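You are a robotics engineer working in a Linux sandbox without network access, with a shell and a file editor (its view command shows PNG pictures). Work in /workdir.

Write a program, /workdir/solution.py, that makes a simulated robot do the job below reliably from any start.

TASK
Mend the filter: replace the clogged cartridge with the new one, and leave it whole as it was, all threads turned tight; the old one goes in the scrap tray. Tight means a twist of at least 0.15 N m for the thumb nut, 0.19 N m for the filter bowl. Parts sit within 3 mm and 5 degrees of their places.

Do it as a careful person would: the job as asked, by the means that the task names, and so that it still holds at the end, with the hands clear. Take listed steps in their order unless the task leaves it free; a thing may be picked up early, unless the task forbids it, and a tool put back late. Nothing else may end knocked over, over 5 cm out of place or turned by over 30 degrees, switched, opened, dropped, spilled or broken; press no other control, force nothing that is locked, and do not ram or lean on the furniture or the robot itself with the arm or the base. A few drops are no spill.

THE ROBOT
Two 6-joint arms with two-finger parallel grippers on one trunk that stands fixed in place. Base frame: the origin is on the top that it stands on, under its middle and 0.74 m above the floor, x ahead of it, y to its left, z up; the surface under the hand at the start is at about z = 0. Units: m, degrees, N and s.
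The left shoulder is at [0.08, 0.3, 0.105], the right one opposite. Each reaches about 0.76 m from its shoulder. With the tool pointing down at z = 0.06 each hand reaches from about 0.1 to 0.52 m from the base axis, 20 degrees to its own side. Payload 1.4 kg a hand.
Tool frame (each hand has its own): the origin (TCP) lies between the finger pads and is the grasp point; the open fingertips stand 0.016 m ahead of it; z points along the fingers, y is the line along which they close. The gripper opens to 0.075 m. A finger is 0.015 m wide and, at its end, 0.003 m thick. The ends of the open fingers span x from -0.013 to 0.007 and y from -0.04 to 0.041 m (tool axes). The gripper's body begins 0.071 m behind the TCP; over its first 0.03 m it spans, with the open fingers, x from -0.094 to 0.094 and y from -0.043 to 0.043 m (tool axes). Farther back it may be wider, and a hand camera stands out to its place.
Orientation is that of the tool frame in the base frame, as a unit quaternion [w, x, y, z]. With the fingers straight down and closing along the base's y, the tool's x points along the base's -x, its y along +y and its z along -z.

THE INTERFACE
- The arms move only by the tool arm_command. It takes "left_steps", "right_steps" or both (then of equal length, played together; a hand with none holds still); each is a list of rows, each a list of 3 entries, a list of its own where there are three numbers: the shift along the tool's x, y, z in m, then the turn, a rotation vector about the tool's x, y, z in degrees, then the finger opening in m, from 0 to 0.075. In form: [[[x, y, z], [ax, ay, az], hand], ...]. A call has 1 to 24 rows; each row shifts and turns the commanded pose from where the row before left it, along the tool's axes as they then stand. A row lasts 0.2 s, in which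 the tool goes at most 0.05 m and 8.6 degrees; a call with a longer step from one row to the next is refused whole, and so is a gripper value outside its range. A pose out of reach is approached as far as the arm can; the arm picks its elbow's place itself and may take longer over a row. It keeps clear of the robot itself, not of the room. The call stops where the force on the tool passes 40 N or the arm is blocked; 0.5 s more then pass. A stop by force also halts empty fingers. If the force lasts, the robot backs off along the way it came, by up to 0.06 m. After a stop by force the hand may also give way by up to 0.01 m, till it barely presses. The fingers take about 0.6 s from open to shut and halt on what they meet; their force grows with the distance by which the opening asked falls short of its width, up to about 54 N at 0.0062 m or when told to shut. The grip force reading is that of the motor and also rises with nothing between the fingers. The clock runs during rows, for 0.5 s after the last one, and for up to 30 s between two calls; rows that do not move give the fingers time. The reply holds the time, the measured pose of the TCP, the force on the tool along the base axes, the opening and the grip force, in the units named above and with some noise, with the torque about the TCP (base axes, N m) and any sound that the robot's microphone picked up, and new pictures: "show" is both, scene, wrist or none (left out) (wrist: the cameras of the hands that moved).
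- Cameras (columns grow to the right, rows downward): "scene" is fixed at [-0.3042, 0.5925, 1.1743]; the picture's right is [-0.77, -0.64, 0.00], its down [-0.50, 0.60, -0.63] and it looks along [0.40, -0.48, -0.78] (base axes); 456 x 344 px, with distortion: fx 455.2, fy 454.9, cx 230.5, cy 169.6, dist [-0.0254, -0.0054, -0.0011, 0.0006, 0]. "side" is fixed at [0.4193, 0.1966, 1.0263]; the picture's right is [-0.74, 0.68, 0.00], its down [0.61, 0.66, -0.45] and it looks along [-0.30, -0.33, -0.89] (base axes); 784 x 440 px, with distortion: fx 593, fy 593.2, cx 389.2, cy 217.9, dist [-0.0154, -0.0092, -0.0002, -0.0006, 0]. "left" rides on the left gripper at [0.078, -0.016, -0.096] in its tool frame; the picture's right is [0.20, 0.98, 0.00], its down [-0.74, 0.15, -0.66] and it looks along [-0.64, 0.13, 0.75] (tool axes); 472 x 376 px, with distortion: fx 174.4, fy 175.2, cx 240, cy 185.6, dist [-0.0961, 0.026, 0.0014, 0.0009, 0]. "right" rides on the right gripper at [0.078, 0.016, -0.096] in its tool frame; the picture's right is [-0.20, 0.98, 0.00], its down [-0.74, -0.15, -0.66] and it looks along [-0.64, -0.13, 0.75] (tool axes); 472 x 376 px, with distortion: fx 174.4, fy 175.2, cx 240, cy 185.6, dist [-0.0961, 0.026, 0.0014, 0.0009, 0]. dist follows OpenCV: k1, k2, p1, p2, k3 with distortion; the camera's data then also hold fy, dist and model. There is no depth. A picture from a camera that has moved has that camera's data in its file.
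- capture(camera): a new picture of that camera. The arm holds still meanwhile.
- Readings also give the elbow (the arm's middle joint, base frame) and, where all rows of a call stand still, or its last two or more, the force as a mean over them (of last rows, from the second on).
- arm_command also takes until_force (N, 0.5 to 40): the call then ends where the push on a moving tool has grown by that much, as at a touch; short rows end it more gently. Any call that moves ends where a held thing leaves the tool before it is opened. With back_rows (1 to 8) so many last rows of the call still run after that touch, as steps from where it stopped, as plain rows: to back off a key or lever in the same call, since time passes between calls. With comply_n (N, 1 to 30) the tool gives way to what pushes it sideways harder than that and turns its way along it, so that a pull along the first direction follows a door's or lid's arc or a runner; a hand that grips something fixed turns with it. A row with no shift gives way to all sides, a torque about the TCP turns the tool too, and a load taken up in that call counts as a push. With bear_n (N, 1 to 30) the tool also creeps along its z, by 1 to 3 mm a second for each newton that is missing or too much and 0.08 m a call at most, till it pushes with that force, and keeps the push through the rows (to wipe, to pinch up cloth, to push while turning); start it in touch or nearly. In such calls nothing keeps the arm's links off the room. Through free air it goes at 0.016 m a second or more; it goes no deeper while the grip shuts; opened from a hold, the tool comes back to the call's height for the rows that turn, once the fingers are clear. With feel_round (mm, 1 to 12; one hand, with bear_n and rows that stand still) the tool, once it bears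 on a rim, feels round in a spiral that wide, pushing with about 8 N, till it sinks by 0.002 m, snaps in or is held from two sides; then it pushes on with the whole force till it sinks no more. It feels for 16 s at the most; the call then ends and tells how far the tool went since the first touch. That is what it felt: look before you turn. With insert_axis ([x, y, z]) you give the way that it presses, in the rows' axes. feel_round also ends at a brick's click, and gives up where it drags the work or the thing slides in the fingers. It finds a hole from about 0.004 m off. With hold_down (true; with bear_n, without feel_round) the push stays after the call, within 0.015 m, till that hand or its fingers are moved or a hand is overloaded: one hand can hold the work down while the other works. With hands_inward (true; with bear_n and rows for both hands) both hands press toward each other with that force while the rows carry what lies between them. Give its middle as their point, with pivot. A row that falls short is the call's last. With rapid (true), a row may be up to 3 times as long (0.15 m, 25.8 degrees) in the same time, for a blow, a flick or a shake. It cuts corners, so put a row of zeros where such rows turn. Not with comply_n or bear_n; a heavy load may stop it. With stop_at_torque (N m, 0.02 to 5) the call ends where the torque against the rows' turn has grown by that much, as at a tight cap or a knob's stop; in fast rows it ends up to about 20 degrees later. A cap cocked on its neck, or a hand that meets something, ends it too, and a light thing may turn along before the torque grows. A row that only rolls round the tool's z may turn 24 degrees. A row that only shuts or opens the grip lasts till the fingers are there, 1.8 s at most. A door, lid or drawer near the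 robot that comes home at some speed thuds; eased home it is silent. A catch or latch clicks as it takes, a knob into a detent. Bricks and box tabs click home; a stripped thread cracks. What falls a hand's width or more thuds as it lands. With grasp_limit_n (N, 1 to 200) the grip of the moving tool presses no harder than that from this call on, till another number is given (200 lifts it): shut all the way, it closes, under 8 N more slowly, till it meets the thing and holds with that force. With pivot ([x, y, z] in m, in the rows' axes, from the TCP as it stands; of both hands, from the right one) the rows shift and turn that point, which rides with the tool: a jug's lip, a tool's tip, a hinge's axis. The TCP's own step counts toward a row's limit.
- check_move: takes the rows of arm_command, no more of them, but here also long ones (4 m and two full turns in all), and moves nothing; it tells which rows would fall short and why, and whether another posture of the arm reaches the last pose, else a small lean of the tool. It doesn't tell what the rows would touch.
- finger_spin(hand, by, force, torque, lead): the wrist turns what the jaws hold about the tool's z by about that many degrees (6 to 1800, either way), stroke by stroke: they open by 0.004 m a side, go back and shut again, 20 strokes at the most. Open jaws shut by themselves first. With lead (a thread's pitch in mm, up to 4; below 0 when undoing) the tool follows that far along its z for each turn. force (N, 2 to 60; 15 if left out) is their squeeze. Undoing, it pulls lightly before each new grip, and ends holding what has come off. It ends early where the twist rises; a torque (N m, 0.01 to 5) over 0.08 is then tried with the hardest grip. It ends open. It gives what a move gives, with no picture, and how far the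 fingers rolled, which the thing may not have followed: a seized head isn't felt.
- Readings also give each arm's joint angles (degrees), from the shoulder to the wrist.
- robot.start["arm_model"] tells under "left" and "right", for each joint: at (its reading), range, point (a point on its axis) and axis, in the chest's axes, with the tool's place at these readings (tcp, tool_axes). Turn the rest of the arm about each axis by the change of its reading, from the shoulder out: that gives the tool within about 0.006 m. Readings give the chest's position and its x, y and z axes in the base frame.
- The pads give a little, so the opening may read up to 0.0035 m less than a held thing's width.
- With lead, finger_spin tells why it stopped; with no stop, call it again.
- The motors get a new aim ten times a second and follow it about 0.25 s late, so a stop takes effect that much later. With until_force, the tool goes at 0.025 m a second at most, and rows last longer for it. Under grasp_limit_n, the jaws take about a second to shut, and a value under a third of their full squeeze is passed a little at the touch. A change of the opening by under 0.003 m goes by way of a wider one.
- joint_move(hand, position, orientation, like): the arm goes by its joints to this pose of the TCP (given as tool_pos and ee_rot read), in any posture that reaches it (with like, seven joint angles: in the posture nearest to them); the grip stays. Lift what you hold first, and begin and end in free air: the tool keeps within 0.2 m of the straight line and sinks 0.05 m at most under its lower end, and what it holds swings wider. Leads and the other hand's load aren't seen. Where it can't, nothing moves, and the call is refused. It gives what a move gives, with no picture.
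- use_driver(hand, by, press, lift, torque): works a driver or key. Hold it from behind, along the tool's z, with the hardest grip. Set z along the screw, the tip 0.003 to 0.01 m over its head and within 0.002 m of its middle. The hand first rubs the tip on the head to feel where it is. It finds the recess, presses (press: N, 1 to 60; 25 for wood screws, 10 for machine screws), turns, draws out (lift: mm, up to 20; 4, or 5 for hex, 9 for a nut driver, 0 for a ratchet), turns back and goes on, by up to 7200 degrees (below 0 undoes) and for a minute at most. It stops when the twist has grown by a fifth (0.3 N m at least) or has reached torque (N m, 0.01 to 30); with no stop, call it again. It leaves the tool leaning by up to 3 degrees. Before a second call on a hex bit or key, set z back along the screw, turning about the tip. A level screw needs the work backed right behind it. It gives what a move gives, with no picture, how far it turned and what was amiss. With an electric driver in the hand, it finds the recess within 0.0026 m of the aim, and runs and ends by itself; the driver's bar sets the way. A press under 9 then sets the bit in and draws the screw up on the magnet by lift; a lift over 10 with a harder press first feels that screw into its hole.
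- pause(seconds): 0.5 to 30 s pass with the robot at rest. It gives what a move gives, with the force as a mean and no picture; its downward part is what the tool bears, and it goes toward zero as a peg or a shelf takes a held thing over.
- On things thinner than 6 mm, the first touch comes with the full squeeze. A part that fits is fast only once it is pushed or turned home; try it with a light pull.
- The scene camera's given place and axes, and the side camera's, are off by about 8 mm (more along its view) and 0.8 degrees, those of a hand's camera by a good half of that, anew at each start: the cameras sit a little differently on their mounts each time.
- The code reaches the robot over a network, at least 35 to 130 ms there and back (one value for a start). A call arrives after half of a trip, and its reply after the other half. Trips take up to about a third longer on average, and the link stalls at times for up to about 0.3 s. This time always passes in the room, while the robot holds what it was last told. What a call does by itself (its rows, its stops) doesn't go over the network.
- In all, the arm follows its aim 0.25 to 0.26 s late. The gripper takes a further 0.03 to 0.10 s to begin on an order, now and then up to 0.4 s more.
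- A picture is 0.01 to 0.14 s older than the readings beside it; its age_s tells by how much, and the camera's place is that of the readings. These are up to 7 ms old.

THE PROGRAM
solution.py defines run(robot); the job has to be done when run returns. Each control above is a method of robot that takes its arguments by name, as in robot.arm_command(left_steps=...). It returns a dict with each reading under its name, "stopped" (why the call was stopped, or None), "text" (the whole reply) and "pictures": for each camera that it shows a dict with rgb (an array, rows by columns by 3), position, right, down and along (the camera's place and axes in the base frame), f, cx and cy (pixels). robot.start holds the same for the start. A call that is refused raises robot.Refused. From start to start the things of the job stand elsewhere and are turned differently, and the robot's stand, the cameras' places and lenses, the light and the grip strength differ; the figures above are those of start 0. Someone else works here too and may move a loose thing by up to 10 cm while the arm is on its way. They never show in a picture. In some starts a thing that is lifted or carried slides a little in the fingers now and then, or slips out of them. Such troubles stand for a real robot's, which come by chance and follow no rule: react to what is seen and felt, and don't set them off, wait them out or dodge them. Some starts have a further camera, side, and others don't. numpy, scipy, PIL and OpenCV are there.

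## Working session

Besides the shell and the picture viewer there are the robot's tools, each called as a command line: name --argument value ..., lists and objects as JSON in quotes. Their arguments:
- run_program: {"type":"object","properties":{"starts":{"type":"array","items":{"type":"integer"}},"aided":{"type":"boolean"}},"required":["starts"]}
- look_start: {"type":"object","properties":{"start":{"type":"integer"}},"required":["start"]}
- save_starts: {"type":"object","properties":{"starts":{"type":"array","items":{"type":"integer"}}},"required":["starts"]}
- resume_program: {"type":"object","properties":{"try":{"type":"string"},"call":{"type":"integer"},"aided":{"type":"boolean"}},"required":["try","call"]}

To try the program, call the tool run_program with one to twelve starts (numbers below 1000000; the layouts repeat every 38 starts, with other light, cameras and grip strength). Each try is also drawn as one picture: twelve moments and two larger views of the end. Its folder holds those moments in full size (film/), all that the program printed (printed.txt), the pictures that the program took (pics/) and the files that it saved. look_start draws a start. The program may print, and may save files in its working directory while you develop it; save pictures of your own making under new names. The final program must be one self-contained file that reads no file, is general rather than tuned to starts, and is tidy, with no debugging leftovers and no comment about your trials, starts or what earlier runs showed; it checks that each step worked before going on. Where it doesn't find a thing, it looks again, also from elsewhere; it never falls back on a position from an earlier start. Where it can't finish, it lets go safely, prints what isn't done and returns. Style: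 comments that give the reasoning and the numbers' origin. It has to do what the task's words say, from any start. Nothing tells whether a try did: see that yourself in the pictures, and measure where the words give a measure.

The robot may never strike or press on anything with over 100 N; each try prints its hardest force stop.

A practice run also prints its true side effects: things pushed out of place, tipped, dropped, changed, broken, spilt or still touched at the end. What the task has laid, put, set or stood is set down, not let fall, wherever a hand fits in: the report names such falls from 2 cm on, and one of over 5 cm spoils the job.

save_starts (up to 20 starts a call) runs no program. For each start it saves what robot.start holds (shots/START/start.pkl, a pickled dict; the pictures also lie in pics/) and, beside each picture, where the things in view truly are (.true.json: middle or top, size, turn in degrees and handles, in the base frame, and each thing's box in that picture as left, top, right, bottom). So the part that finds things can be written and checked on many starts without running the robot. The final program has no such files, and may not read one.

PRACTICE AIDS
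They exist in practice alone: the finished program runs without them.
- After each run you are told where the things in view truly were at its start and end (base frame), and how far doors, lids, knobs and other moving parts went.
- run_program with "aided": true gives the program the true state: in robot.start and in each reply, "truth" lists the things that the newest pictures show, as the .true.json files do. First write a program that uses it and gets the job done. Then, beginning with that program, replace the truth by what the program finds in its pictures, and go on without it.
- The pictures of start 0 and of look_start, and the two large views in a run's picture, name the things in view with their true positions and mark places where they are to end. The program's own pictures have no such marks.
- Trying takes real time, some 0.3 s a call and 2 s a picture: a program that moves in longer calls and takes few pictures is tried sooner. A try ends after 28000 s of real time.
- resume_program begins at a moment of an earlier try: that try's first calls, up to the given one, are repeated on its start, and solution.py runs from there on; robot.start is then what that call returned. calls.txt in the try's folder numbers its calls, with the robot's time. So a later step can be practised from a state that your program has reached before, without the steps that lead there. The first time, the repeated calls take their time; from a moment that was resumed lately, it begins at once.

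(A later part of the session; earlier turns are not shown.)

```bash
cd /workdir && cat src/c_arm.py
```

```text
class Chain:
    MOVING = [0, 1, 3, 4, 5, 6]

    def __init__(self, start, side):
        model, chest = start["arm_model"][side], np.array(start["chest position"])
        self.home_angles, self.limits, axes = (np.array(model[key])[self.MOVING] for key in ("at", "range", "axis"))
        self.axes = axes / norm(axes, axis=1, keepdims=True)
        self.points = np.array(model["point"])[self.MOVING] + chest
        self.home = pose(Rotation.from_matrix(np.array(model["tool_axes"]).T).as_matrix(), model["tcp"] + chest)
        self.base = self.points[0, :2]

    def forward(self, angles):
        T, axes, points = np.eye(4), [], []
        turns = rotation(self.axes * np.radians(angles - self.home_angles)[:, None])
        for turn, axis, point in zip(turns, self.axes, self.points):
            axes.append(T[:3, :3] @ axis)
            points.append(apply(T, point))
            T = T @ pose(turn, point - turn @ point)
        T = T @ self.home
        return T, np.c_[np.cross(axes, T[:3, 3] - points), axes].T

    def inverse(self, T, angles=None):
        if angles is None:
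            azimuth, _, _, _, spin = self.split(T)
            angles = np.array([azimuth * np.sign(self.axes[0, 2]), 0, 100, 80, 90, spin * np.sign(self.axes[5, 2])])
        scale = np.array([1, 1, 1, 0.2, 0.2, 0.2])
        for _ in range(25):
            now, jacobian = self.forward(angles)
            miss = scale * np.r_[T[:3, 3] - now[:3, 3], turn_of(T[:3, :3] @ now[:3, :3].T)]
            if norm(miss) < 3e-4:
                return angles, np.min([angles - self.limits[:, 0], self.limits[:, 1] - angles])
            jacobian *= scale[:, None]
            step = np.degrees(jacobian.T @ np.linalg.solve(jacobian @ jacobian.T + 1e-5 * np.eye(6), miss))
            angles = angles + step * min(1, 25 / abs(step).max())
        return angles, -np.inf

    def split(self, T):
        out = T[:2, 3] - self.base
        turn = about_z(-bearing(out)) @ T[:3, :3] @ DOWN
        hinge = np.cross([0, 0, 1], turn[:, 2])
        tilt = hinge * np.arccos(np.clip(turn[2, 2], -1, 1)) / max(norm(hinge), 1e-9)
        return bearing(out), norm(out), T[2, 3], tilt, np.degrees(turn_of(rotation(-tilt) @ turn)[2])

    def join(self, azimuth, radius, z, tilt, spin):
        place = about_z(azimuth) @ [radius, 0, z] + [*self.base, 0]
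        return pose(about_z(azimuth) @ rotation(tilt) @ about_z(spin) @ DOWN, place)


class Belief:
    OFFSETS = np.radians([0.35, 0.3, 0.55, 2.8, 1.2, 2.2])
    LOCAL = np.r_[[0.0012] * 3, np.radians([0.35] * 3)]

    def __init__(self):
        self.state = np.zeros(27)
        self.cov = spread(0.04, 0.04, 0.15, *[self.OFFSETS, self.LOCAL] * 2)

    def filter_pose(self, state=None):
        x, y, yaw = (self.state if state is None else state)[:3]
        return pose(rotation([0, 0, yaw]), (x, y, 0))

    def axis(self, z):
        return np.r_[self.state[:2], z]


class Hand:
    GIVE = np.array([0, 0.13, 0, 0.88, 1.3, 0])
    WEIGHT = np.array([0, 0, -10.0])

    def __init__(self, robot, side, belief):
        self.robot, self.side, self.belief = robot, side, belief
        self.sign = 1 if side == "left" else -1
        first = 3 if side == "left" else 15
        self.offsets, self.local = slice(first, first + 6), slice(first + 6, first + 12)
        self.chain = Chain(robot.start, side)
        self.home_slope = self.chain.forward(self.chain.home_angles)[1][:3]
        foot = self.chain.points[0]
        self.stand = pose(about_y(-0.97), foot - about_y(-0.97) @ foot)
        self.take(robot.start)
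        self.aim, self.fixed_at, self.fixes = self.reading, self.angles, 0
        self.camera = self.mat = self.held = None
        self.opening, self.squeeze = WIDE, None
        self.grip, self.slant, self.taken = held_at(FREE), np.eye(4), None

    def take(self, reply):
        w, x, y, z = reply[self.side + "_ee_rot"]
        self.reading = pose(Rotation.from_quat([x, y, z, w]).as_matrix(), reply[self.side + "_tool_pos"])
        self.angles = np.array(reply[self.side + "_joint angles"])[Chain.MOVING]
        self.gap = reply[self.side + "_opening"]
        self.torque = np.dot(reply[self.side + "_ft_torque"], -self.reading[:3, 2])
        self.reply = reply

    def nearness(self, angles):
        return np.exp(-0.5 * (norm(angles - self.fixed_at) / 25) ** 2)

    def error(self, angles, state):
        T, jacobian = self.chain.forward(angles)
        load = jacobian.T @ np.r_[self.WEIGHT, np.cross(-0.1 * T[:3, 2], self.WEIGHT)]
        bent = self.chain.forward(angles + np.degrees(state[self.offsets]) + self.GIVE * load)[0]
        bent[:3, 3] -= self.home_slope @ state[self.offsets]
        return inv(T) @ self.stand @ bent @ shift(0.0017, 0, 0) @ twist(state[self.local] * self.nearness(angles))

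    def tool(self, state=None):
        return self.reading @ self.error(self.angles, self.belief.state if state is None else state)

    def point(self):
        return (self.tool() @ inv(self.grip))[:3, 3]

    def load(self):
        return inv(self.grip) @ self.slant

    def plan(self, T):
        aim, angles = T, None
        for _ in range(2):
            angles, _ = self.chain.inverse(aim, angles)
            aim = T @ inv(self.error(angles, self.belief.state))
        return aim, self.chain.inverse(aim, angles)[1]

    def reaches(self, T, margin=1.5):
        return self.plan(T)[1] > margin

    def at(self, point, grip, spin=0, lean=0):
        return pose(about_z(bearing(point[:2] - self.chain.base)) @ about_y(-lean) @ about_z(spin), point) @ grip

    def least_lean(self, point, grip, spin=0):
        for lean in range(0, 60, 2):
            if self.reaches(self.at(point, grip, spin, lean)):
                return lean
        raise Mishap(f"the {self.side} arm cannot reach {np.round(point, 2)}")

    def over(self, point, spin=0):
        return self.at(point, self.grip, spin, self.least_lean(point, self.grip, spin))

    def steps(self, rows):
        return [[row[:3].tolist(), np.degrees(row[3:]).tolist(), self.opening] for row in rows]

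    def send(self, rows, **options):
        if self.squeeze:
            options["grasp_limit_n"] = self.squeeze
        stopped = None
        while rows and not stopped:
            self.take(self.robot.arm_command(**{self.side + "_steps": self.steps(rows[:24])}, **options))
            rows, stopped = rows[24:], self.reply["stopped"]
        behind = norm((self.reading - self.aim)[:3, 3]) > 0.025
        if stopped or (behind and norm(self.reply[self.side + "_contact_force"]) < 15):
            self.aim = self.reading
        if self.held and (self.gap < self.held.width - 0.005 or "left the tool" in (stopped or "")):
            part, self.held = self.held, None
            raise Mishap(f"the {part.name} left the fingers")
        if stopped and "torque grew" not in stopped:
            raise Mishap(stopped)
        if behind and not stopped:
            raise Mishap(f"the {self.side} arm was held back")
        return stopped

    def rows_through(self, aims):
        return [untwist(inv(a) @ b) for a, b in zip([self.aim] + aims, aims)]

    def follow(self, aims, **options):
        rows, self.aim = self.rows_through(aims), aims[-1]
        return self.send(rows, **options)

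    def feasible(self, aim):
        azimuth = bearing(aim[:2, 3] - self.chain.base)
        for lean in range(0, 30):
            leaning = pose(about_z(azimuth) @ about_y(-lean) @ about_z(-azimuth) @ aim[:3, :3], aim[:3, 3])
            if self.chain.inverse(leaning)[1] > 0.5:
                return leaning
        return aim

    def path(self, start, T, step):
        goal = self.plan(T)[0]
        first, last = self.chain.split(start), self.chain.split(goal)
        whole = untwist(inv(start) @ goal)
        count = int(max(norm(whole[:3]) / step, np.degrees(norm(whole[3:])) / 8)) + 1
        while count < 100:
            aims = [self.feasible(self.chain.join(*[a + (b - a) * k / count for a, b in zip(first, last)]))
                    for k in range(1, count + 1)]
            rows = np.array([untwist(inv(a) @ b) for a, b in zip([start] + aims, aims)])
            excess = max(norm(rows[:, :3], axis=1).max() / 0.045, np.degrees(norm(rows[:, 3:], axis=1).max()) / 8.5)
            if excess < 1:
                return aims
            count = int(count * excess) + 1
        raise Mishap(f"the {self.side} arm has no smooth way")

    def go(self, T, step=0.025, **options):
        self.follow(self.path(self.aim, T, step), **options)

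    def has_way(self, point, spin):
        aims = [self.aim]
        try:
            for T in self.route(point, spin) + [self.at(point, self.grip, spin)]:
                aims += self.path(aims[-1], T, 0.04)
        except Mishap:
            return False
        rows = self.rows_through([aims[int(k)] for k in np.linspace(1, len(aims) - 1, 24)])
        return "fall short" not in self.robot.check_move(**{self.side + "_steps": self.steps(rows)})["text"]

    def settle(self, tolerance=0.001, tries=6):
        for _ in range(tries):
            miss = untwist(inv(self.reading) @ self.aim)
            if norm(miss[:3]) < tolerance and np.degrees(norm(miss[3:])) < 1.5:
                break
            self.send([np.clip(miss * np.r_[1, 1, 1, 0.4, 0.4, 0.4], -0.02, 0.02)])

    def creep(self, T, step=0.0025):
        first, goal = self.aim, self.plan(T)[0]
        whole = untwist(inv(first) @ goal)
        count = int(norm(whole[:3]) / step) + 1
        for k in range(1, count + 1):
            astray = np.clip((self.reading - self.aim)[:2, 3], -0.002, 0.002)
            self.aim = shift(*0.8 * astray, 0) @ self.aim
            self.follow([first @ twist(whole * k / count)])
            if self.reading[2, 3] - self.aim[2, 3] > 0.0075:
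                return True
        return False

    def roll(self, point, to, rate, lean=0, rise=0.0, **options):
        spin = self.chain.split(self.aim @ inv(self.reading) @ self.tool())[4]
        count = max(int(np.ceil(abs(to - spin) / rate)), 1)
        while True:
            shares = np.linspace(0, 1, count + 1)
            wanted = [self.at(point + [0, 0, rise * t], self.grip, spin + (to - spin) * t, lean) for t in shares]
            places = np.array([self.plan(T)[0][:3, 3] for T in wanted])
            if abs(to - spin) < 8.5 * count or norm(np.diff(places, axis=0), axis=1).max() < 0.0019:
                break
            count += 2
        return self.follow([pose(self.aim[:3, :3] @ about_z((spin - to) * t), place)
                            for t, place in zip(shares, places)], **options)

    def spin(self):
        return self.chain.split(self.tool())[4]

    def open(self, opening=WIDE):
        self.held, self.opening = None, opening
        self.send([np.zeros(6)] * 2)

    def free(self):
        self.grip = pose(self.grip[:3, :3], (0, 0, FREE)) @ shift(0, 0, -PAD)

    def shut(self, part):
        self.opening, self.squeeze = 0.0, part.squeeze
        self.send([np.zeros(6)] * 2)
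        if abs(self.gap - part.width) > 0.004:
            raise Mishap(f"the fingers missed the {part.name}")
        self.held, self.slant = part, np.eye(4)
        self.taken = self.load()

    def station(self, azimuth, radius=0.17, z=0.22, lean=15, spin=0):
        return self.chain.join(self.sign * azimuth, radius, z, np.radians([0, -lean, 0]), spin)

    def rise(self):
        here = self.point()
        if here[2] < SAFE - 0.01:
            self.go(self.over(np.r_[here[:2], SAFE], np.clip(self.spin(), -100, 100)), 0.015)

    def route(self, place, spin):
        here, base, stops = self.point(), self.chain.base, []
        if abs(bearing(here[:2] - base) - bearing(place[:2] - base)) > 15:
            for end, end_spin in ((here, np.clip(self.spin(), -100, 100)), (place, spin)):
                out = end[:2] - base
                stops.append((base + out * np.clip(norm(out), 0.16, 0.2) / norm(out), end_spin))
        return [self.over(np.r_[xy, SAFE], spin) for xy, spin in stops + [(place[:2], spin)]]

    def travel(self, place, spin=0):
        self.rise()
        for T in self.route(place, spin):
            self.go(T)

    def retire(self, azimuth=15):
        self.open()
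        self.free()
        self.rise()
        self.go(self.station(self.sign * bearing(self.point()[:2] - self.chain.base), 0.2, 0.2))
        self.go(self.station(azimuth))

    def snap(self):
        self.send([np.zeros(6)], show="wrist")
        view = View(self.reply["pictures"][self.side], self.mat)
        self.mat = view.mat
        if self.camera is None:
            mount = inv(self.reading) @ view.pose
            fit = view.fit(view.finger_tracer(self.gap), lambda x: inv(mount @ twist(x)),
                           spread(0.0025, 0.0025, 0.005, [0.006] * 3), (10, 8, 5, 3, 2, 2))
            self.camera = mount @ twist(fit.x)
        view.hide(inv(self.camera), gripper_solids(self.gap))
        view.pose = self.tool() @ self.camera
        return view

    def fix(self, view, tries=6):
        belief = self.belief
        state, cov = belief.state.copy(), belief.cov.copy()
        near, old_at = self.nearness(self.angles), self.fixed_at
        state[self.local] *= near
        cov[self.local] *= near
        cov[:, self.local] *= near
        cov[self.local, self.local] += (1.2 - near ** 2) * spread(Belief.LOCAL)
        self.fixed_at = self.angles
        expected = inv(belief.filter_pose(state)) @ self.tool(state)

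        def deviation(state):
            return untwist(inv(expected) @ inv(belief.filter_pose(state)) @ self.tool(state))

        slope = np.array([deviation(state + 1e-5 * unit) for unit in np.eye(len(state))]).T / 1e-5
        prior = slope @ cov @ slope.T
        random, fits = np.random.default_rng(self.fixes), []
        for attempt in range(tries):
            start = random.multivariate_normal(np.zeros(6), prior) * (attempt > 0) * 0.8
            fits.append(view.fit(view.tracer(FILTER), lambda x: inv(expected @ twist(x) @ self.camera), prior,
                                 (8, 5, 3, 2, 2) if attempt or not self.fixes else (4, 3, 2, 2), start))
            if fits[-1].quality > 0.7 or fits[-1].count < 60:
                break
        fit = max(fits, key=lambda fit: fit.quality)
        if fit.quality < 0.58 or fit.count < 60 or fit.x @ inv(prior) @ fit.x > 40:
            self.fixed_at = old_at
            return False
        gain = cov @ slope.T @ inv(prior)
        for _ in range(3):
            state += gain @ (fit.x - deviation(state))
        belief.state, belief.cov = state, cov - gain @ (prior - inv(inv(prior) + fit.information)) @ gain.T
        self.fixes += 1
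        view.pose = self.tool() @ self.camera
        return True

    def find_filter(self, view, guess):
        belief = self.belief
        before = belief.state, belief.cov
        belief.state, belief.cov = np.r_[guess[1:], belief.state[3:]], belief.cov + Belief().cov
        if not self.fix(view, 30):
            belief.state, belief.cov = before
        return belief.state is not before[0]

    def feel_held(self, view):
        down = self.tool()[:3, :3].T @ [0, 0, -1]

        def fit(start, prior):
            found = view.fit(view.tracer(self.held.model), lambda x: inv(self.camera) @ twist(x) @ start, prior,
                             (5, 3, 2, 2))
            return found.quality, twist(found.x) @ start

        quality, load = fit(self.taken, spread(0.0003, 0.0005, 0.002, 0.008, 0.015, 1e-4))
        if quality < 0.7:
            loose = spread(0.003, 0.0005, 0.003, 0.008, 0.08, 1e-4)
            better, slid = max((fit(shift(*down * [way, 0, way]) @ self.taken, loose)
                                for way in (0, 0.005, 0.01, 0.015, 0.02)), key=lambda found: found[0])
            if better > max(quality + 0.2, 0.6):
                quality, load, self.taken = better, slid, slid
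        if quality > 0.4:
            self.grip = self.slant @ inv(load)

    def lies_at(self, z):
        held = self.tool() @ inv(self.grip)
        ray = held[:3, 3] - (self.tool() @ self.camera)[:3, 3]
        self.grip = inv(shift(*ray * (z - held[2, 3]) / ray[2]) @ held) @ self.tool()
        self.taken = self.load()
```

```bash
cd /workdir && cat -n src/d_job.py | sed -n 1,260p
```

```text
     1	DBG = []
     2	Stance = namedtuple("Stance", "hand grip point spin lean penalty")
     3	
     4	
     5	class Job:
     6	    STROKE = 100
     7	    SPINS = (0, 30, -30, 60, -60, 90, -90)
     8	    TIPPED = 40
     9	
    10	    def __init__(self, robot):
    11	        self.robot, self.belief, self.table = robot, Belief(), Table()
    12	        self.hands = [Hand(robot, side, self.belief) for side in ("left", "right")]
    13	        self.bowl = Part("filter bowl", 0.0275, 0.084, 0.052, 0.045, 35, 0.042, 0.048, Thread(0.002, 0.19), band=0.014)
    14	        self.nut = Part("thumb nut", 0.0133, 0.014, 0.0259, 0.010, 50, 0.096, 0.102, Thread(0.001, 0.15), "red")
    15	        self.old, self.new = (Part(name, 0.0149, 0.044, 0.0285, 0.030, 15, NECK_TOP, SHOULDER)
    16	                              for name in ("clogged cartridge", "new cartridge"))
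    17	        self.new.level = None
    18	        self.parts = [self.bowl, self.nut, self.old, self.new]
    19	        self.tray = self.active = self.fitter = self.stance = None
    20	        self.failed, self.mistaken = Counter(), []
    21	
    22	    def use(self, hand):
    23	        if self.active not in (None, hand):
    24	            self.active.retire()
    25	        self.active = hand
    26	        return hand
    27	
    28	    def look(self, hand, must_fix=False):
    29	        view = hand.snap()
    30	        hidden = view.hidden.copy()
    31	        if hand.held:
    32	            view.hide(inv(hand.camera) @ hand.load(), [hand.held.solid])
    33	        view.fixed = hand.fix(view) or (must_fix and hand.find_filter(view, view.spot_plate()))
    34	        if hand.held:
    35	            view.hidden, hidden = hidden, view.hidden
    36	            hand.feel_held(view)
    37	            view.hidden = hidden
    38	        self.table.note(view)
    39	        return view
    40	
    41	    def fixed_views(self):
    42	        return [View(self.robot.capture(camera=name)["pictures"][name])
    43	                for name in ("scene", "side") if name in self.robot.start["pictures"]]
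    44	
    45	    def survey(self):
    46	        for hand in self.hands:
    47	            hand.retire(-40)
    48	        for azimuth in (-40, -15, -65):
    49	            views = {}
    50	            for hand in self.hands:
    51	                hand.go(hand.station(azimuth))
    52	                views[hand] = hand.snap()
    53	            guesses = sorted(((view.spot_plate(), hand) for hand, view in views.items()), key=lambda g: -g[0][0])
    54	            if any(hand.find_filter(views[hand], guess) for guess, hand in guesses):
    55	                break
    56	        else:
    57	            raise Unfinished("the filter was not found")
    58	        for hand, view in views.items():
    59	            if not hand.fixes:
    60	                hand.fix(view, 30)
    61	        for hand, view in views.items():
    62	            view.pose = hand.tool() @ hand.camera
    63	        views = list(views.values())
    64	        for hand in self.hands:
    65	            hand.go(hand.station(15))
    66	            views.append(self.look(hand))
    67	        views += self.fixed_views()
    68	        for view in views:
    69	            self.table.note(view)
    70	        self.tray = max((self.table.tray_in(view) for view in views), key=lambda found: found[0])[1]
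    71	        self.search(self.new, np.array([0.2, 0]), views)
    72	        work = self.belief.axis(self.nut.entry)
    73	        self.fitter = max(self.hands, key=lambda hand: hand.plan(hand.at(work, held_at(self.nut.hold)))[1])
    74	
    75	    def on_plate(self, places):
    76	        return (abs(apply(inv(self.belief.filter_pose()), places)[..., :2]) < PLATE).all(-1)
    77	
    78	    def resting_places(self, part, middle, span):
    79	        table = self.table
    80	        steps = np.arange(-span, span, max(0.003, span / 120))
    81	        places = box(steps, steps, [0]) + [*middle[:2], 0]
    82	        around = table.read(cv2.blur(np.float32(table.low | self.on_plate(table.cells)), (21, 21)), places)
    83	        taken = [(self.belief.axis(0), 0.04), (np.zeros(2), 0.05)] + [(hand.chain.base, 0.07) for hand in self.hands]
    84	        taken += [(other.middle(), 0.025) for other in self.parts if other is not part and other.pose is not None]
    85	        places = places[(around > 0.55) & np.all([norm(places[:, :2] - xy[:2], axis=1) > r for xy, r in taken], 0)]
    86	        places[norm((places - self.tray)[:, :2], axis=1) < 0.06, 2] = TRAY_FLOOR
    87	        places[self.on_plate(places), 2] = PLATE_TOP
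    88	        return places
    89	
    90	    def sight(self, view, part, middle, span):
    91	        view.hide(inv(view.pose) @ self.belief.filter_pose(), [solid for solid, _ in FILTER[1:-1]] + [
    92	            other.solid + [0, 0, other.level] for other in self.parts if other.level])
    93	        places, found = self.resting_places(part, middle, span), []
    94	        guesses = [(0.7, part.pose)] * (part.pose is not None)
    95	        for turns in ([np.eye(3)], [about_z(yaw) @ about_y(90) for yaw in range(0, 180, 15)]):
    96	            guesses += view.spot_part(part, turns, places)
    97	        for score, T in guesses:
    98	            prior = spread(0.005, 0.005, 0.0005, 1e-4, 1e-4, 0.2)
    99	            fits = [view.fit_part(part, T, prior)]
   100	            if part.clear and not upright(T):
   101	                fits.append(view.fit_part(part, T @ pose(about_y(180), (0, 0, part.band)), prior))
   102	                fits.sort(key=lambda fit: -view.wall_contrast(part, fit[0]))
   103	            T, fit = fits[0]
   104	            doubts = sum(norm(part.middle(T) - place) < 0.04 for place in self.mistaken)
   105	            if fit.quality > 0.55 and fit.count >= 18:
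   106	                found.append((score + fit.quality + 0.1 * upright(T) - 0.4 * doubts, T))
   107	                DBG.append((T, score, fit.quality, fit.count, part.clear and view.wall_contrast(part, T)))
   108	        return max(found, key=lambda f: f[0], default=(-np.inf, None))
   109	
   110	    def search(self, part, middle, views):
   111	        found = [self.sight(view, part, middle, 0.6) for view in views]
   112	        for azimuth in (-40, 0, -80, 45):
   113	            for hand in sorted(self.hands, key=lambda hand: norm(hand.chain.base - middle[:2])):
   114	                if all(score < 1.7 for score, _ in found):
   115	                    self.use(hand).retire(azimuth)
   116	                    found.append(self.sight(self.look(hand), part, middle, 0.6))
   117	        part.pose = max(found, key=lambda f: f[0])[1]
   118	        if part.pose is None:
   119	            raise Unfinished(f"the {part.name} was not found")
   120	
   121	    def level_in(self, view, part):
   122	        prior = spread(0.001, 0.001, 0.003, 0.03, 0.03, 1e-4)
   123	        T, fit = max((view.fit_part(part, pose(place=self.belief.axis(z)), prior) for z in (part.seat, part.entry)),
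   124	                     key=lambda found: found[1].quality)
   125	        return T[2, 3] if fit.quality > 0.5 else None
   126	
   127	    def pillars(self, but):
   128	        filter_pose = self.belief.filter_pose()
   129	        pillars = [(apply(filter_pose, place), radius, top) for places, radius, top in (
   130	            (box([0], [0], [0]), 0.028, 0.126),
   131	            (box((-0.02, 0.02), (-0.016, 0.016), [0]), 0.023, 0.042),
   132	            (box((-0.06, -0.045, 0.045, 0.06), [0], [0]), 0.01, 0.034),
   133	            (box((-0.057, 0, 0.057), (-0.027, 0.027), [0]), 0.033, PLATE_TOP)) for place in places]
   134	        pillars += [(np.zeros(3), 0.03, 1)] + [(hand.chain.base, 0.04, 0.2) for hand in self.hands]
   135	        for part in self.parts:
   136	            if part.pose is not None:
   137	                top = -1 if part is but else apply(part.pose, part.solid)[:, 2].max()
   138	                pillars += [(apply(part.pose, np.array([0, 0, z * part.height])), part.radius, top) for z in (0.2, 0.8)]
   139	        return pillars
   140	
   141	    def choose(self, part, stances):
   142	        room, hull = self.table.gauge(self.pillars(part)), gripper_hull(part.opening)
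   143	
   144	        def cost(stance):
   145	            hand, grip, point, spin, lean, penalty = stance
   146	            tight = max(0.025 - room(apply(hand.at(point, grip, spin), hull)), 0) * 1000
   147	            tried = self.failed[hand, lean, round(spin / 30)]
   148	            return penalty + tight + abs(spin) / 30 + 2 * (hand is not self.active) + 10 * tried
   149	
   150	        for stance in sorted(stances, key=cost):
   151	            hand, grip, point, spin, lean, _ = stance
   152	            if hand.reaches(hand.at(point, grip, spin)):
   153	                self.use(hand).rise()
   154	                hand.grip = grip
   155	                if hand.has_way(point, spin):
   156	                    self.stance = hand, lean, round(spin / 30)
   157	                    return stance
   158	        raise Unfinished(f"no arm can reach the place for the {part.name}")
   159	
   160	    def carriers(self, part):
   161	        if part.thread:
   162	            return [(self.fitter, 0)]
   163	        return [(hand, lean) for hand in self.hands for lean in (10, 20, 30, 40)
   164	                if hand.reaches(hand.at(self.belief.axis(STUD_TOP + 0.01), held_at(part.hold, lean)))]
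   165	
   166	    def stances_at(self, part):
   167	        if upright(part.pose):
   168	            point = part.pose[:3, 3] + [0, 0, part.hold - FREE]
   169	            return [Stance(hand, held_at(FREE, lean), point, spin, lean, lean / 3)
   170	                    for hand, lean in self.carriers(part) for spin in self.SPINS]
   171	        stances = []
   172	        for hand in self.hands:
   173	            for T in [part.pose] + [part.pose @ pose(about_y(180), (0, 0, part.height))] * (not part.clear):
   174	                point = apply(T, np.array([0, 0, part.hold])) - [0, 0, FREE]
   175	                heading = bearing(T[:3, 2]) - bearing(point[:2] - hand.chain.base)
   176	                for spin, tipped in ((heading, -self.TIPPED), (heading + 180, self.TIPPED)):
   177	                    spin = (spin + 180) % 360 - 180
   178	                    stances += [Stance(hand, held_at(FREE, lean), point, spin, lean, 20 * (lean == 0))
   179	                                for lean in (tipped, 0) if abs(spin) < 110]
   180	        return stances
   181	
   182	    def close_in(self, part, stance):
   183	        hand, _, point, spin, _, _ = stance
   184	        planned, seen = part.middle(), part.pose
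   185	        top = apply(part.pose, part.solid)[:, 2].max()
   186	        hand.travel(point, spin)
   187	        for span, allowed, z, step in ((0.15, 0.025, top, 0.025), (0.04, 0.01, point[2] + 0.003, 0.012),
   188	                                       (0.02, 0.006, point[2], 0.012)):
   189	            before = part.middle()
   190	            part.pose = self.sight(self.look(hand), part, before, span)[1]
   191	            if part.pose is None:
   192	                self.mistaken.append(before)
   193	                return False
   194	            if norm(part.middle() - before) > allowed or abs(part.pose[:3, 2] @ seen[:3, 2]) < 0.97:
   195	                return False
   196	            target = np.r_[(point + part.middle() - planned)[:2], z]
   197	            if z == top:
   198	                hand.go(hand.over(target, spin))
   199	                hand.open(part.opening)
   200	            else:
   201	                hand.go(hand.at(target, hand.grip, spin), step, until_force=22)
   202	                hand.settle(0.0015)
   203	        foot = hand.at(np.r_[target[:2], apply(part.pose, part.solid)[:, 2].min()], np.eye(4), spin)
   204	        hand.shut(part)
   205	        held = inv(hand.tool()) @ foot
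   206	        hand.grip = inv(pose(held[:3, :3], held[:3, 3] * [1, 0, 1]))
   207	        if not upright(part.pose):
   208	            hand.slant = inv(foot) @ part.pose
   209	        hand.taken, part.pose = hand.load(), None
   210	        hand.go(hand.over(foot[:3, 3] + [0, 0, 0.03], spin), 0.008)
   211	        return True
   212	
   213	    def pick(self, part):
   214	        for _ in range(10):
   215	            if part.pose is None:
   216	                self.search(part, self.active.point(), [self.look(self.active)])
   217	            standing, stance = upright(part.pose), self.choose(part, self.stances_at(part))
   218	            hand = stance.hand
   219	            hand.open()
   220	            if not self.close_in(part, stance):
   221	                hand.rise()
   222	            elif standing:
   223	                return hand
   224	            elif stance.lean:
   225	                hand.rise()
   226	                load, hand.grip = hand.load(), held_at(part.hold, -stance.lean)
   227	                hand.slant = hand.grip @ load
   228	                self.park(hand)
   229	            else:
   230	                self.park(hand, (90, -90))
   231	        raise Unfinished(f"the {part.name} could not be picked up")
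   232	
   233	    def take(self, part):
   234	        if self.active and self.active.held is part:
   235	            return self.active
   236	        if part.level is None:
   237	            return self.pick(part)
   238	        return self.unscrew(part) if part.thread else self.slide_off(part)
   239	
   240	    def parking(self, hand, part):
   241	        table, axis = self.table, self.belief.axis(0)
   242	        cells = table.cells[..., :2]
   243	        room = table.depth(table.bare) - part.radius
   244	        for other in self.parts:
   245	            if other.pose is not None:
   246	                room = np.minimum(room, norm(cells - other.middle()[:2], axis=-1) - 0.06)
   247	        reach, apart = norm(cells - hand.chain.base, axis=-1), norm(cells - axis[:2], axis=-1)
   248	        score = np.minimum(room, 0.07) - 0.1 * apart - 0.05 * abs(reach - 0.24)
   249	        score[(room < 0.025) | (reach < 0.17) | (reach > 0.36) | (apart < 0.15) | (cells[..., 0] < 0.05)] = -np.inf
   250	        places = []
   251	        while len(places) < 8 and score.max() > -np.inf:
   252	            places.append((table.cells[np.unravel_index(score.argmax(), score.shape)], score.max()))
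   253	            score[table.within(places[-1][0], 0.05)] = -np.inf
   254	        return places
   255	
   256	    def touch(self, hand, place, spin, lean, depth=0.02):
   257	        hand.go(hand.at(place + [0, 0, 0.007], hand.grip, spin, lean), 0.006)
   258	        if not hand.creep(hand.at(place - [0, 0, depth], hand.grip, spin, lean)):
   259	            raise Mishap(f"the {hand.held.name} met nothing")
   260	        return hand.point()[2]
```

```bash
cd /workdir && cat -n src/d_job.py | sed -n 260,500p
```

```text
   260	        return hand.point()[2]
   261	
   262	    def ease(self, hand):
   263	        hand.follow([shift(0, 0, max(hand.reading[2, 3] - hand.aim[2, 3] - 0.001, 0)) @ hand.aim])
   264	
   265	    def set_down(self, hand, place, spin):
   266	        part = hand.held
   267	        hand.go(hand.over(place + [0, 0, 0.025], spin), 0.015)
   268	        self.look(hand)
   269	        self.touch(hand, place, spin, 0)
   270	        self.ease(hand)
   271	        hand.open(part.opening)
   272	        hand.free()
   273	        hand.go(hand.over(place + [0, 0, part.height + 0.005], spin), 0.012)
   274	        part.pose = self.sight(self.look(hand), part, place, 0.06)[1]
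   275	        if part.pose is None:
   276	            raise Mishap(f"the {part.name} is not where it was put")
   277	
   278	    def park(self, hand, spins=SPINS):
   279	        part = hand.held
   280	        for _ in range(5):
   281	            stances = [Stance(hand, hand.grip, place, spin, None, -300 * score)
   282	                       for place, score in self.parking(hand, part) for spin in spins]
   283	            _, _, place, spin, _, _ = self.choose(part, stances)
   284	            hand.travel(place, spin)
   285	            view = self.look(hand)
   286	            patch = self.table.within(place, part.radius + 0.02)
   287	            mat, seen = view.sample(view.colour["mat"], self.table.cells[patch])
   288	            if (seen & ~mat).sum() < 6:
   289	                return self.set_down(hand, place, spin)
   290	            self.table.bare[patch] &= mat | ~seen
   291	        raise Unfinished(f"there is no room to put down the {part.name}")
   292	
   293	    def hover(self, hand, z, spin):
   294	        for _ in range(4):
   295	            hand.go(hand.over(self.belief.axis(z), spin), 0.015)
   296	            hand.settle()
   297	            view = self.look(hand, must_fix=True)
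   298	            if view.fixed and norm(hand.point()[:2] - self.belief.axis(z)[:2]) < (0.001 if hand.held else 0.002):
   299	                break
   300	        if not view.fixed:
   301	            raise Mishap("the filter is not in sight")
   302	        return view
   303	
   304	    def approach(self, hand, lean, spin):
   305	        self.use(hand).open()
   306	        hand.free()
   307	        hand.rise()
   308	        hand.grip = held_at(FREE, lean)
   309	        hand.travel(self.belief.axis(0), spin)
   310	        return self.hover(hand, SAFE, spin)
   311	
   312	    def straddle(self, hand, part, lean, spin):
   313	        self.approach(hand, lean, spin)
   314	        self.hover(hand, max(part.level + part.height, STUD_TOP), spin)
   315	        hand.open(part.opening)
   316	        hand.grip = held_at(part.hold, lean)
   317	
   318	    def regrip(self, hand, part, spin, lean, **options):
   319	        hand.go(hand.at(self.belief.axis(part.level), hand.grip, spin, lean), 0.012, **options)
   320	        hand.settle(0.0015, 4)
   321	        hand.shut(part)
   322	
   323	    def comes_off(self, hand, z):
   324	        rest = hand.aim
   325	        hand.follow([shift(0, 0, 0.004 * k) @ rest for k in (1, 2, 3)])
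   326	        if hand.point()[2] > z + 0.007:
   327	            return True
   328	        hand.follow([rest])
   329	        return False
   330	
   331	    def draw_off(self, hand, spin):
   332	        z, hand.held.level = hand.point()[2], None
   333	        while z < STUD_TOP + 0.015:
   334	            z += 0.02
   335	            hand.go(hand.over(self.belief.axis(z), spin), 0.007)
   336	        return hand
   337	
   338	    def unscrew(self, part):
   339	        hand, stroke = self.fitter, self.STROKE
   340	        self.straddle(hand, part, 0, -stroke)
   341	        lean = hand.least_lean(self.belief.axis(part.entry), hand.grip)
   342	        self.regrip(hand, part, -stroke, lean, until_force=22)
   343	        for _ in range(30):
   344	            before = hand.point()[2]
   345	            hand.roll(self.belief.axis(part.level), stroke, 20, lean, 0.001)
   346	            part.level = min(part.level + part.thread.pitch * 2 * stroke / 360, part.entry)
   347	            if self.comes_off(hand, before):
   348	                return self.draw_off(hand, stroke)
   349	            hand.open(part.width + 0.018)
   350	            hand.roll(self.belief.axis(part.level), -stroke, 23, lean)
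   351	            self.regrip(hand, part, -stroke, lean)
   352	        raise Unfinished(f"the {part.name} does not come off")
   353	
   354	    def slide_off(self, part):
   355	        goal = self.tray + [0, 0, part.hold - FREE]
   356	        stance = self.choose(part, [Stance(hand, held_at(FREE, lean), goal, spin, lean, lean / 3)
   357	                                    for hand, lean in self.carriers(part) for spin in self.SPINS])
   358	        self.straddle(stance.hand, part, stance.lean, 0)
   359	        self.regrip(stance.hand, part, 0, 0, until_force=22)
   360	        return self.draw_off(stance.hand, 0)
   361	
   362	    def put_aside(self, part):
   363	        self.park(self.take(part))
   364	
   365	    def scrap(self, part):
   366	        hand = self.take(part)
   367	        for _ in range(5):
   368	            spin = self.choose(part, [Stance(hand, hand.grip, self.tray, spin, None, 0) for spin in self.SPINS]).spin
   369	            hand.travel(self.tray, spin)
   370	            depth, place = self.table.tray_in(self.look(hand))
   371	            if depth < 0.025:
   372	                depth, place = max((self.table.tray_in(view) for view in self.fixed_views()), key=lambda f: f[0])
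   373	            elif norm(place - self.tray) < 0.04:
   374	                self.tray = place
   375	                hand.travel(place, spin)
   376	                return self.set_down(hand, place, spin)
   377	            self.tray = place
   378	        raise Unfinished("the scrap tray was not found")
   379	
   380	    def find_hole(self, hand, ledge, through, spin, lean):
   381	        cells = box(range(-3, 4), range(-3, 4), [0]) @ [[1, 0, 0], [0.5, 0.75 ** 0.5, 0], [0, 0, 0]]
   382	        for cell in sorted(cells, key=norm)[:19]:
   383	            z = self.touch(hand, self.belief.axis(ledge) + 0.0015 * cell, spin, lean, ledge - through + 0.025)
   384	            if z < through:
   385	                return
   386	            ledge = min(ledge, z)
   387	        raise Mishap(f"the {hand.held.name} does not go on")
   388	
   389	    def leave(self, hand, part):
   390	        hand.open(part.opening)
   391	        hand.free()
   392	        level = self.level_in(self.hover(hand, max(part.seat + part.height, STUD_TOP) + 0.005, hand.spin()), part)
   393	        if level is None or level > part.seat + 0.007:
   394	            raise Mishap(f"the {part.name} is not on its seat")
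   395	        part.level = part.seat
   396	
   397	    def insert(self, part):
   398	        hand = self.take(part)
   399	        hand.travel(self.belief.axis(0))
   400	        self.hover(hand, STUD_TOP + 0.012, 0)
   401	        self.find_hole(hand, STUD_TOP, part.seat + 0.008, 0, 0)
   402	        self.ease(hand)
   403	        self.leave(hand, part)
   404	
   405	    def screw_on(self, part):
   406	        hand, stroke, pitch = self.take(part), self.STROKE, part.thread.pitch
   407	        hand.travel(self.belief.axis(0), stroke)
   408	        lean = hand.least_lean(self.belief.axis(part.entry), held_at(part.hold))
   409	        ledge = part.entry + 0.004
   410	        self.hover(hand, STUD_TOP + 0.012, stroke)
   411	        if ledge < SHOULDER:
   412	            for z in (0.1, 0.08):
   413	                hand.go(hand.over(self.belief.axis(z), stroke), 0.01)
   414	            self.hover(hand, ledge + 0.012, stroke)
   415	        self.touch(hand, self.belief.axis(ledge) + 0.0045 * hand.tool()[:3, 1] * [1, 1, 0], stroke, lean)
   416	        hand.lies_at(ledge)
   417	        self.find_hole(hand, ledge, ledge - 0.002, stroke, lean)
   418	        before = hand.point()[2]
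   419	        hand.roll(self.belief.axis(part.entry - 0.005), -stroke, 8.8, lean, stop_at_torque=0.15)
   420	        self.ease(hand)
   421	        if self.comes_off(hand, before):
   422	            raise Mishap(f"the {part.name} did not catch the thread")
   423	        part.level = part.entry - pitch * (stroke - hand.spin()) / 360
   424	        for _ in range(30):
   425	            place = self.belief.axis(part.level)
   426	            hand.open(part.width + 0.018)
   427	            hand.grip = held_at(part.hold)
   428	            hand.roll(place, stroke, 23, lean)
   429	            self.regrip(hand, part, stroke, lean)
   430	            stopped = hand.roll(place, 25 - stroke, 8.8, lean, -pitch / 2, stop_at_torque=part.thread.twist)
   431	            tight = stopped and self.prove(hand, part, lean)
   432	            part.level = max(part.level - pitch * (stroke - hand.spin()) / 360, part.seat)
   433	            if tight and part.level > part.seat + pitch:
   434	                raise Mishap(f"the {part.name} binds before its seat")
   435	            if tight:
   436	                return self.leave(hand, part)
   437	        raise Unfinished(f"the {part.name} does not get tight")
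   438	
   439	    def prove(self, hand, part, lean):
   440	        twists = [0]
   441	        for to in np.arange(hand.spin() - 3, -self.STROKE - 5, -3)[:12]:
   442	            hand.roll(self.belief.axis(part.seat), to, 8, lean)
   443	            twists.append(hand.torque)
   444	            if min(twists[-2:]) > part.thread.twist + 0.22:
   445	                return True
   446	        return False
   447	
   448	    def recover(self, part):
   449	        hand = self.active
   450	        here = hand.point()
   451	        if hand.held and norm(here[:2] - self.belief.axis(0)[:2]) < 0.01 and here[2] < STUD_TOP + 0.015:
   452	            self.ease(hand)
   453	            if self.comes_off(hand, hand.point()[2]):
   454	                self.draw_off(hand, hand.spin())
   455	            else:
   456	                hand.open(part.opening)
   457	        if hand.held and hand.slant[2, 2] > 0.999:
   458	            return hand.rise()
   459	        if hand.held:
   460	            return self.park(hand)
   461	        hand.open(part.opening)
   462	        hand.free()
   463	        hand.rise()
   464	        views = [self.look(hand), self.approach(hand, 0, 0)]
   465	        level = self.level_in(views[1], part)
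   466	        if level is None:
   467	            part.level = None
   468	            self.search(part, here, views)
   469	        elif part.level is None:
   470	            part.pose, part.level = None, np.clip(level, part.seat, part.entry)
   471	
   472	    def attempt(self, step, part):
   473	        self.failed, self.mistaken = Counter(), []
   474	        for again in range(8):
   475	            try:
   476	                if again:
   477	                    self.recover(part)
   478	                return step(part)
   479	            except Mishap as mishap:
   480	                print(f"Another go: {mishap}.")
   481	                self.failed[self.stance] += 1
   482	        raise Unfinished(f"the {part.name} gave trouble time and again")
   483	
   484	    def work(self):
   485	        self.survey()
   486	        self.attempt(self.put_aside, self.bowl)
   487	        self.attempt(self.put_aside, self.nut)
   488	        self.attempt(self.scrap, self.old)
   489	        self.attempt(self.insert, self.new)
   490	        self.attempt(self.screw_on, self.nut)
   491	        self.attempt(self.screw_on, self.bowl)
   492	        self.active.retire()
   493	
   494	
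   495	def run(robot):
   496	    Job(robot).work()
```

```bash
cd /workdir && cat rec.py drop_solution.py wrap_solution.py build.sh tr.sh ev.sh t2.py
```

```text
"""dev wrapper: logs every call of sol.py with truth; checkpoints at every look"""
import sys,pickle,time,traceback,os,numpy as np,cv2,io
cv2.setNumThreads(1)
np.set_printoptions(suppress=True,precision=1,linewidth=250)
SHORT={'thumb nut':('nut',.007),'filter bowl':('bowl',.042),'cartridge':('new',.022),'clogged cartridge':('old',.022)}
def dump(job,robot):
    class P(pickle.Pickler):
        def persistent_id(s,o):
            if o is robot: return 'robot'
            if o is job.table.cells: return 'cells'
            if isinstance(o,dict) and 'pictures' in o and 'clock' in o: return 'reply'
    b=io.BytesIO();P(b).dump(job);import zlib;return zlib.compress(b.getvalue(),1)
def undump(sol,data,robot):
    import zlib
    class U(pickle.Unpickler):
        def persistent_load(s,i): return {'robot':robot,'cells':sol.Table().cells,'reply':robot.start}[i]
    return U(io.BytesIO(zlib.decompress(data))).load()
def wrap(sol,robot,main=None,resume=None,job=None,F0=None,drops=()):
    out=open('trace.txt','w');looks=[];truth={}
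    def say(*a): print(*a,file=out,flush=True)
    def stack(): return '>'.join(f.name for f in traceback.extract_stack() if f.filename==sol.__file__ and f.name not in('run','work','send','follow','<lambda>','attempt'))
    if resume:
        l=pickle.load(open(f'/workdir/runs/{resume[0]}/looks.pkl','rb'))[0][resume[1]]
        job=undump(sol,l['job'],robot);F0=l['F0']
    job=job or sol.Job(robot);sol.say=say
    def tell(T): return ' '.join('%s %s y%.0f t%.1f'%(SHORT[t['name']][0],np.array(np.array(t['centre'])-F0-[0,0,SHORT[t['name']][1]])*1000,t['yaw'],t.get('tilt',0)) for t in T if t['name'] in SHORT)
    sol.tell=tell
    send0=sol.Hand.send
    def send(h,rows,**o):
        try: return send0(h,rows,**o)
        finally:
            r=h.reply;e=sol.untwist(sol.inv(h.aim)@h.reading);p=h.point()-job.belief.axis(0)
            say(f"{r['clock']:.1f} {h.side[0]} {stack()} n{len(rows)} p",p*1000,'sp%.0f'%h.spin(),'lag',(h.reading-h.aim)[:3,3]*1000,'%.1f'%np.degrees(e[5]),'F',np.round(r[h.side+'_contact_force']).astype(int),'tz %.2f'%h.torque,'op %.1f'%(h.gap*1000),'%.0f'%r[h.side+'_grip_force'],r['stopped'] or '',[l for l in r['text'].split('\n') if not l.startswith(('left','right','chest','clock','truth','stopped'))] or '')
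    sol.Hand.send=send
    fit0=sol.View.fit;fits=[]
    def fit(v,*a,**k):
        f=fit0(v,*a,**k);fits.append((stack().split('>')[-1],f));return f
    sol.View.fit=fit
    if F0 is None:
        F0=[t for t in robot.start.get('truth') or [] if t['name']=='filter bowl']
        F0=np.r_[F0[0]['centre'][:2],0] if F0 else None
    look0=sol.Job.look
    def look(j,h,*a,**kw):
        fits.clear();g0=h.grip;v=look0(j,h,*a,**kw);k=len(looks)
        cv2.imwrite(f'look{k:03d}.png',v.lens['rgb'][...,::-1])
        T=h.reply.get('truth') or []
        looks.append(dict(stack=stack(),side=h.side,clock=h.reply['clock'],lens={a:b for a,b in v.lens.items() if a!='rgb'},pose=v.pose,tool=h.tool(),camera=h.camera,mat=h.mat,gap=h.gap,held=h.held and h.held.name,grip=h.grip,slant=h.slant,grip0=g0,state=j.belief.state.copy(),truth=T,F0=F0,fixed=v.fixed,point=h.point(),reading=h.reading,job=dump(j,robot)))
        say('   LOOK',k,'fixed' if v.fixed else 'NOFIX',' '.join('%s:%.2f/%d'%(n[:2],f.quality,f.count) for n,f in fits),'p',(h.point()-j.belief.axis(0))*1000,'held' if h.held else '',np.r_[sol.inv(h.grip)[:3,3]*1000,np.degrees(np.arcsin(sol.inv(h.grip)[0,2]))] if h.held else '')
        if F0 is not None and T: say('      truth',tell(T))
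        return v
    sol.Job.look=look
    sight0=sol.Job.sight
    def sight(j,view,part,*a):
        fits.clear();f=sight0(j,view,part,*a)
        say('   SIGHT',part.name,f[1] is not None and ((f[1][:3,3]-j.belief.axis(0))*1000,'up' if sol.upright(f[1]) else 'lying %.0f'%sol.bearing(f[1][:3,2])),['%.2f'%x.quality for n,x in fits]);return f
    sol.Job.sight=sight
    way0=sol.Hand.has_way
    def has_way(h,p,sp):
        ok=way0(h,p,sp);say('   WAY',h.side,(p-job.belief.axis(0))*1000,'sp%.0f'%sp,'lean %.0f'%np.degrees(np.arcsin(h.grip[0,2])),ok);return ok
    sol.Hand.has_way=has_way
    lev0=sol.Job.level_in
    def level_in(j,v,part):
        fits.clear();z=lev0(j,v,part);say('   LEVEL',part.name,z and '%.1f'%(z*1000),['%.2f'%x.quality for n,x in fits]);return z
    sol.Job.level_in=level_in
    sol.print=lambda *a:(say('>>>',*a),print(*[str(x)[:110] for x in a],'@%.0f'%max(h.reply['clock'] for h in job.hands)))
    rng=np.random.default_rng(int(abs(robot.start['left_tool_pos'][2]+robot.start['right_tool_pos'][0])*1e5));drops=set(drops);go0=sol.Hand.go
    def go(h,T,*a,**k):
        st=stack();key=h.held and st.split('>')[0][:3]+':'+h.held.name[:3]
        if key in drops and st.endswith('travel') and 'pick' not in st and rng.random()<.5:
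            drops.remove(key);aims=h.path(h.aim,T,.025);h.follow(aims[:rng.integers(len(aims))+1]);rest=h.aim;part=h.held
            ang=rng.uniform(0,6.28);w=np.radians(7)*np.array([np.cos(ang),np.sin(ang),0]);n=rng.integers(2,6)
            h.follow([rest@sol.twist(np.r_[0,0,0,w*j]) for j in range(1,n+1)]);h.open();h.held=None
            h.follow([rest@sol.twist(np.r_[0,0,0,w*j]) for j in range(n-1,-1,-1)])
            raise sol.Mishap(f'INJECTED drop of {part.name} tilt {7*n}')
        return go0(h,T,*a,**k)
    sol.Hand.go=go
    t0=time.process_time()
    try: (main or sol.Job.work)(job)
    except Exception as e:
        say(traceback.format_exc());print('EXC',repr(e)[:200],'>'.join(f.name for f in traceback.extract_tb(e.__traceback__))[-150:])
    say('state',job.belief.state[:2]*1000,np.degrees(job.belief.state[2:9]),np.degrees(job.belief.state[15:21]))
    print('cpu %.0f clock %.0f looks %d'%(time.process_time()-t0,max(h.reply['clock'] for h in job.hands),len(looks)))
    pickle.dump((looks,np.packbits(job.table.bare),np.packbits(job.table.low)),open('looks.pkl','wb'))
import sys;sys.path.insert(0,'/workdir')
import sol,rec
def run(robot): rec.wrap(sol,robot,drops=['put:fil','put:thu','scr:clo','ins:new'])
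import sys;sys.path.insert(0,'/workdir')
import sol,rec
def run(robot): rec.wrap(sol,robot)
#!/bin/sh
cd /workdir; cat src/a_geometry.py src/b_vision.py src/c_arm.py src/d_job.py > sol.py; python -c "import sol"
#!/bin/bash
# tr.sh run n : last n lines before the traceback
sed '/^Traceback/,$d' runs/$1/trace.txt | grep -v '>snap n1' | tail -${2:-20} | cut -c1-${3:-170}
#!/bin/bash
# ev.sh run n [part]: events after the first mishap
sed -n '/>>>/,$p' runs/$1/trace.txt | grep -a "LOOK\|SIGHT\|WAY.*True\|>>>\|LEVEL\|shut\|truth" | python -c "
import sys,re
p=sys.argv[1];o=''
for l in sys.stdin:
    l=l.strip()
    if l.startswith('LOOK'): o+='\n'+' '.join(l.split()[:3])+' '+re.search(r' p (\[.*?\])',l)[1]
    elif l.startswith('truth'):
        m=re.search(p+r' \[.*?\] y\S+ t\S+',l);o+=' T '+(m[0] if m else '-')
    elif l.startswith('SIGHT'): o+=' S '+re.sub(r'SIGHT .*?(\(array|False)',r'\1',l).replace('array','').replace(\"'\",'')[:90]
    elif 'shut' in l: o+='\n  '+' '.join(l.split()[:3])+l[l.index(' op'):]
    else: o+='\n  '+l
print(re.sub(' +',' ',re.sub(r'(\d\d)\.\d?(?!\d)',r'\1',o)))
" ${3:-bowl} | head -${2:-30} | cut -c1-210
"""sight() against the truth on recorded looks: t2.py GLOB STEP parts -> bench.pkl"""
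import sys,pickle,numpy as np,glob,time,collections,os
sys.path.insert(0,'.');import sol,ov,util
from sol import *
cv2.setNumThreads(1)
np.set_printoptions(suppress=True,precision=2,linewidth=200)
class R: start=util.load(0)
J=Job(R);N={'filter bowl':J.bowl,'thumb nut':J.nut,'cartridge':J.new,'clogged cartridge':J.old}
res=collections.defaultdict(list);t0=time.time();n=0;rows=[];maps=[]
for d in sorted(sum((glob.glob('runs/'+g) for g in sys.argv[1].split(',')),[])):
    looks=pickle.load(open(d+'/looks.pkl','rb'))[0];known={};J.table=Table();seen=[]
    for f in sorted(glob.glob(d+'/pics/*.json')):
        if 'true' in f or not('scene' in f or 'side' in f) or '000_' in f: continue
        import json;c=json.load(open(f));c={k:np.array(x) if isinstance(x,list) else x for k,x in c.items()};c['rgb']=cv2.imread(f[:-5]+'.png')[...,::-1].copy();J.table.note(View(c))
    for k,l in enumerate(looks):
        if l['F0'] is None: continue
        for t in l['truth']: known[t['name']]=t
        v,_=ov.view(d[5:],k,looks);J.belief.state=l['state'];off=[*l['state'][:2],0]-l['F0'];J.table.note(v)
        if l['held'] or k%int(sys.argv[2]) or any(norm(l['pose']-s)<.03 for s in seen): continue
        seen.append(l['pose'])
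        J.tray=np.array(known['scrap tray']['centre'])+off if 'scrap tray' in known else np.zeros(3)
        C={n:np.array(t['centre'])+off for n,t in known.items() if n in N};now={t['name'] for t in l['truth']}
        for name,part in N.items():
            if name[:2] not in sys.argv[3]: continue
            for nn,p in N.items():
                p.pose=pose(place=C[nn]-[0,0,p.height/2]) if nn in C and C[nn][2]<.05 and p is not part else None
                p.level=p.seat if nn in C and norm(C[nn][:2]-l['state'][:2])<.005 else None
            c=C.get(name);loose=c is not None and c[2]<.05
            vis=loose and name in now and v.sample(v.hidden,part.solid+c-[0,0,part.height/2])[1].mean()>.7 and norm(c-v.pose[:3,3])<.4
            DBG.clear();q,T=J.sight(v,part,l['point'],0.6);n+=1
            up=known[name].get('tilt',0)%180<45 if loose else None
            for T_,*f in DBG: rows.append((d[9:],k,name,upright(T_),bool(loose and norm((part.middle(T_)-c)[:2])<.015 and up==upright(T_)),loose and norm((part.middle(T_)-c)[:2])<.08,norm(T_[:3,3]-v.pose[:3,3]),*f))
            if T is None:
                res[name].append('miss' if vis else 'none')
                if vis: print(d[9:],k,name,'missed, d %.2f'%norm(c-v.pose[:3,3]))
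                continue
            e=norm((part.middle(T)-c)[:2]) if loose else 1
            if e>.015 or up!=upright(T):
                res[name].append('FALSE' if e>.08 else 'turn')
                if vis or q>1.6: print(d[9:],k,name,res[name][-1],'vis' if vis else '','q%.2f'%q,'up' if upright(T) else 'lying',np.int32((part.middle(T)-J.belief.axis(0))*1000),'d %.2f'%norm(part.middle(T)-v.pose[:3,3]))
            else: res[name].append('ok');res[name+' err'].append(e*1000);res[name+(' up' if up else ' lying')+' -score err'].append(-q)
    maps.append(np.ascontiguousarray(np.uint8(J.table.bare[...,None]*[120,140,100]+J.table.low[...,None]*[0,0,110])[::-1,::-1]))
for k,r in res.items(): print(k,np.percentile(r,[50,90,100]) if 'err' in k else dict(collections.Counter(r)))
print('s per sight',(time.time()-t0)/n);pickle.dump(rows,open(os.environ.get('OUT','bench.pkl'),'wb'));util.save(util.sheet(maps,4),os.environ.get('MAP','ov'))
```

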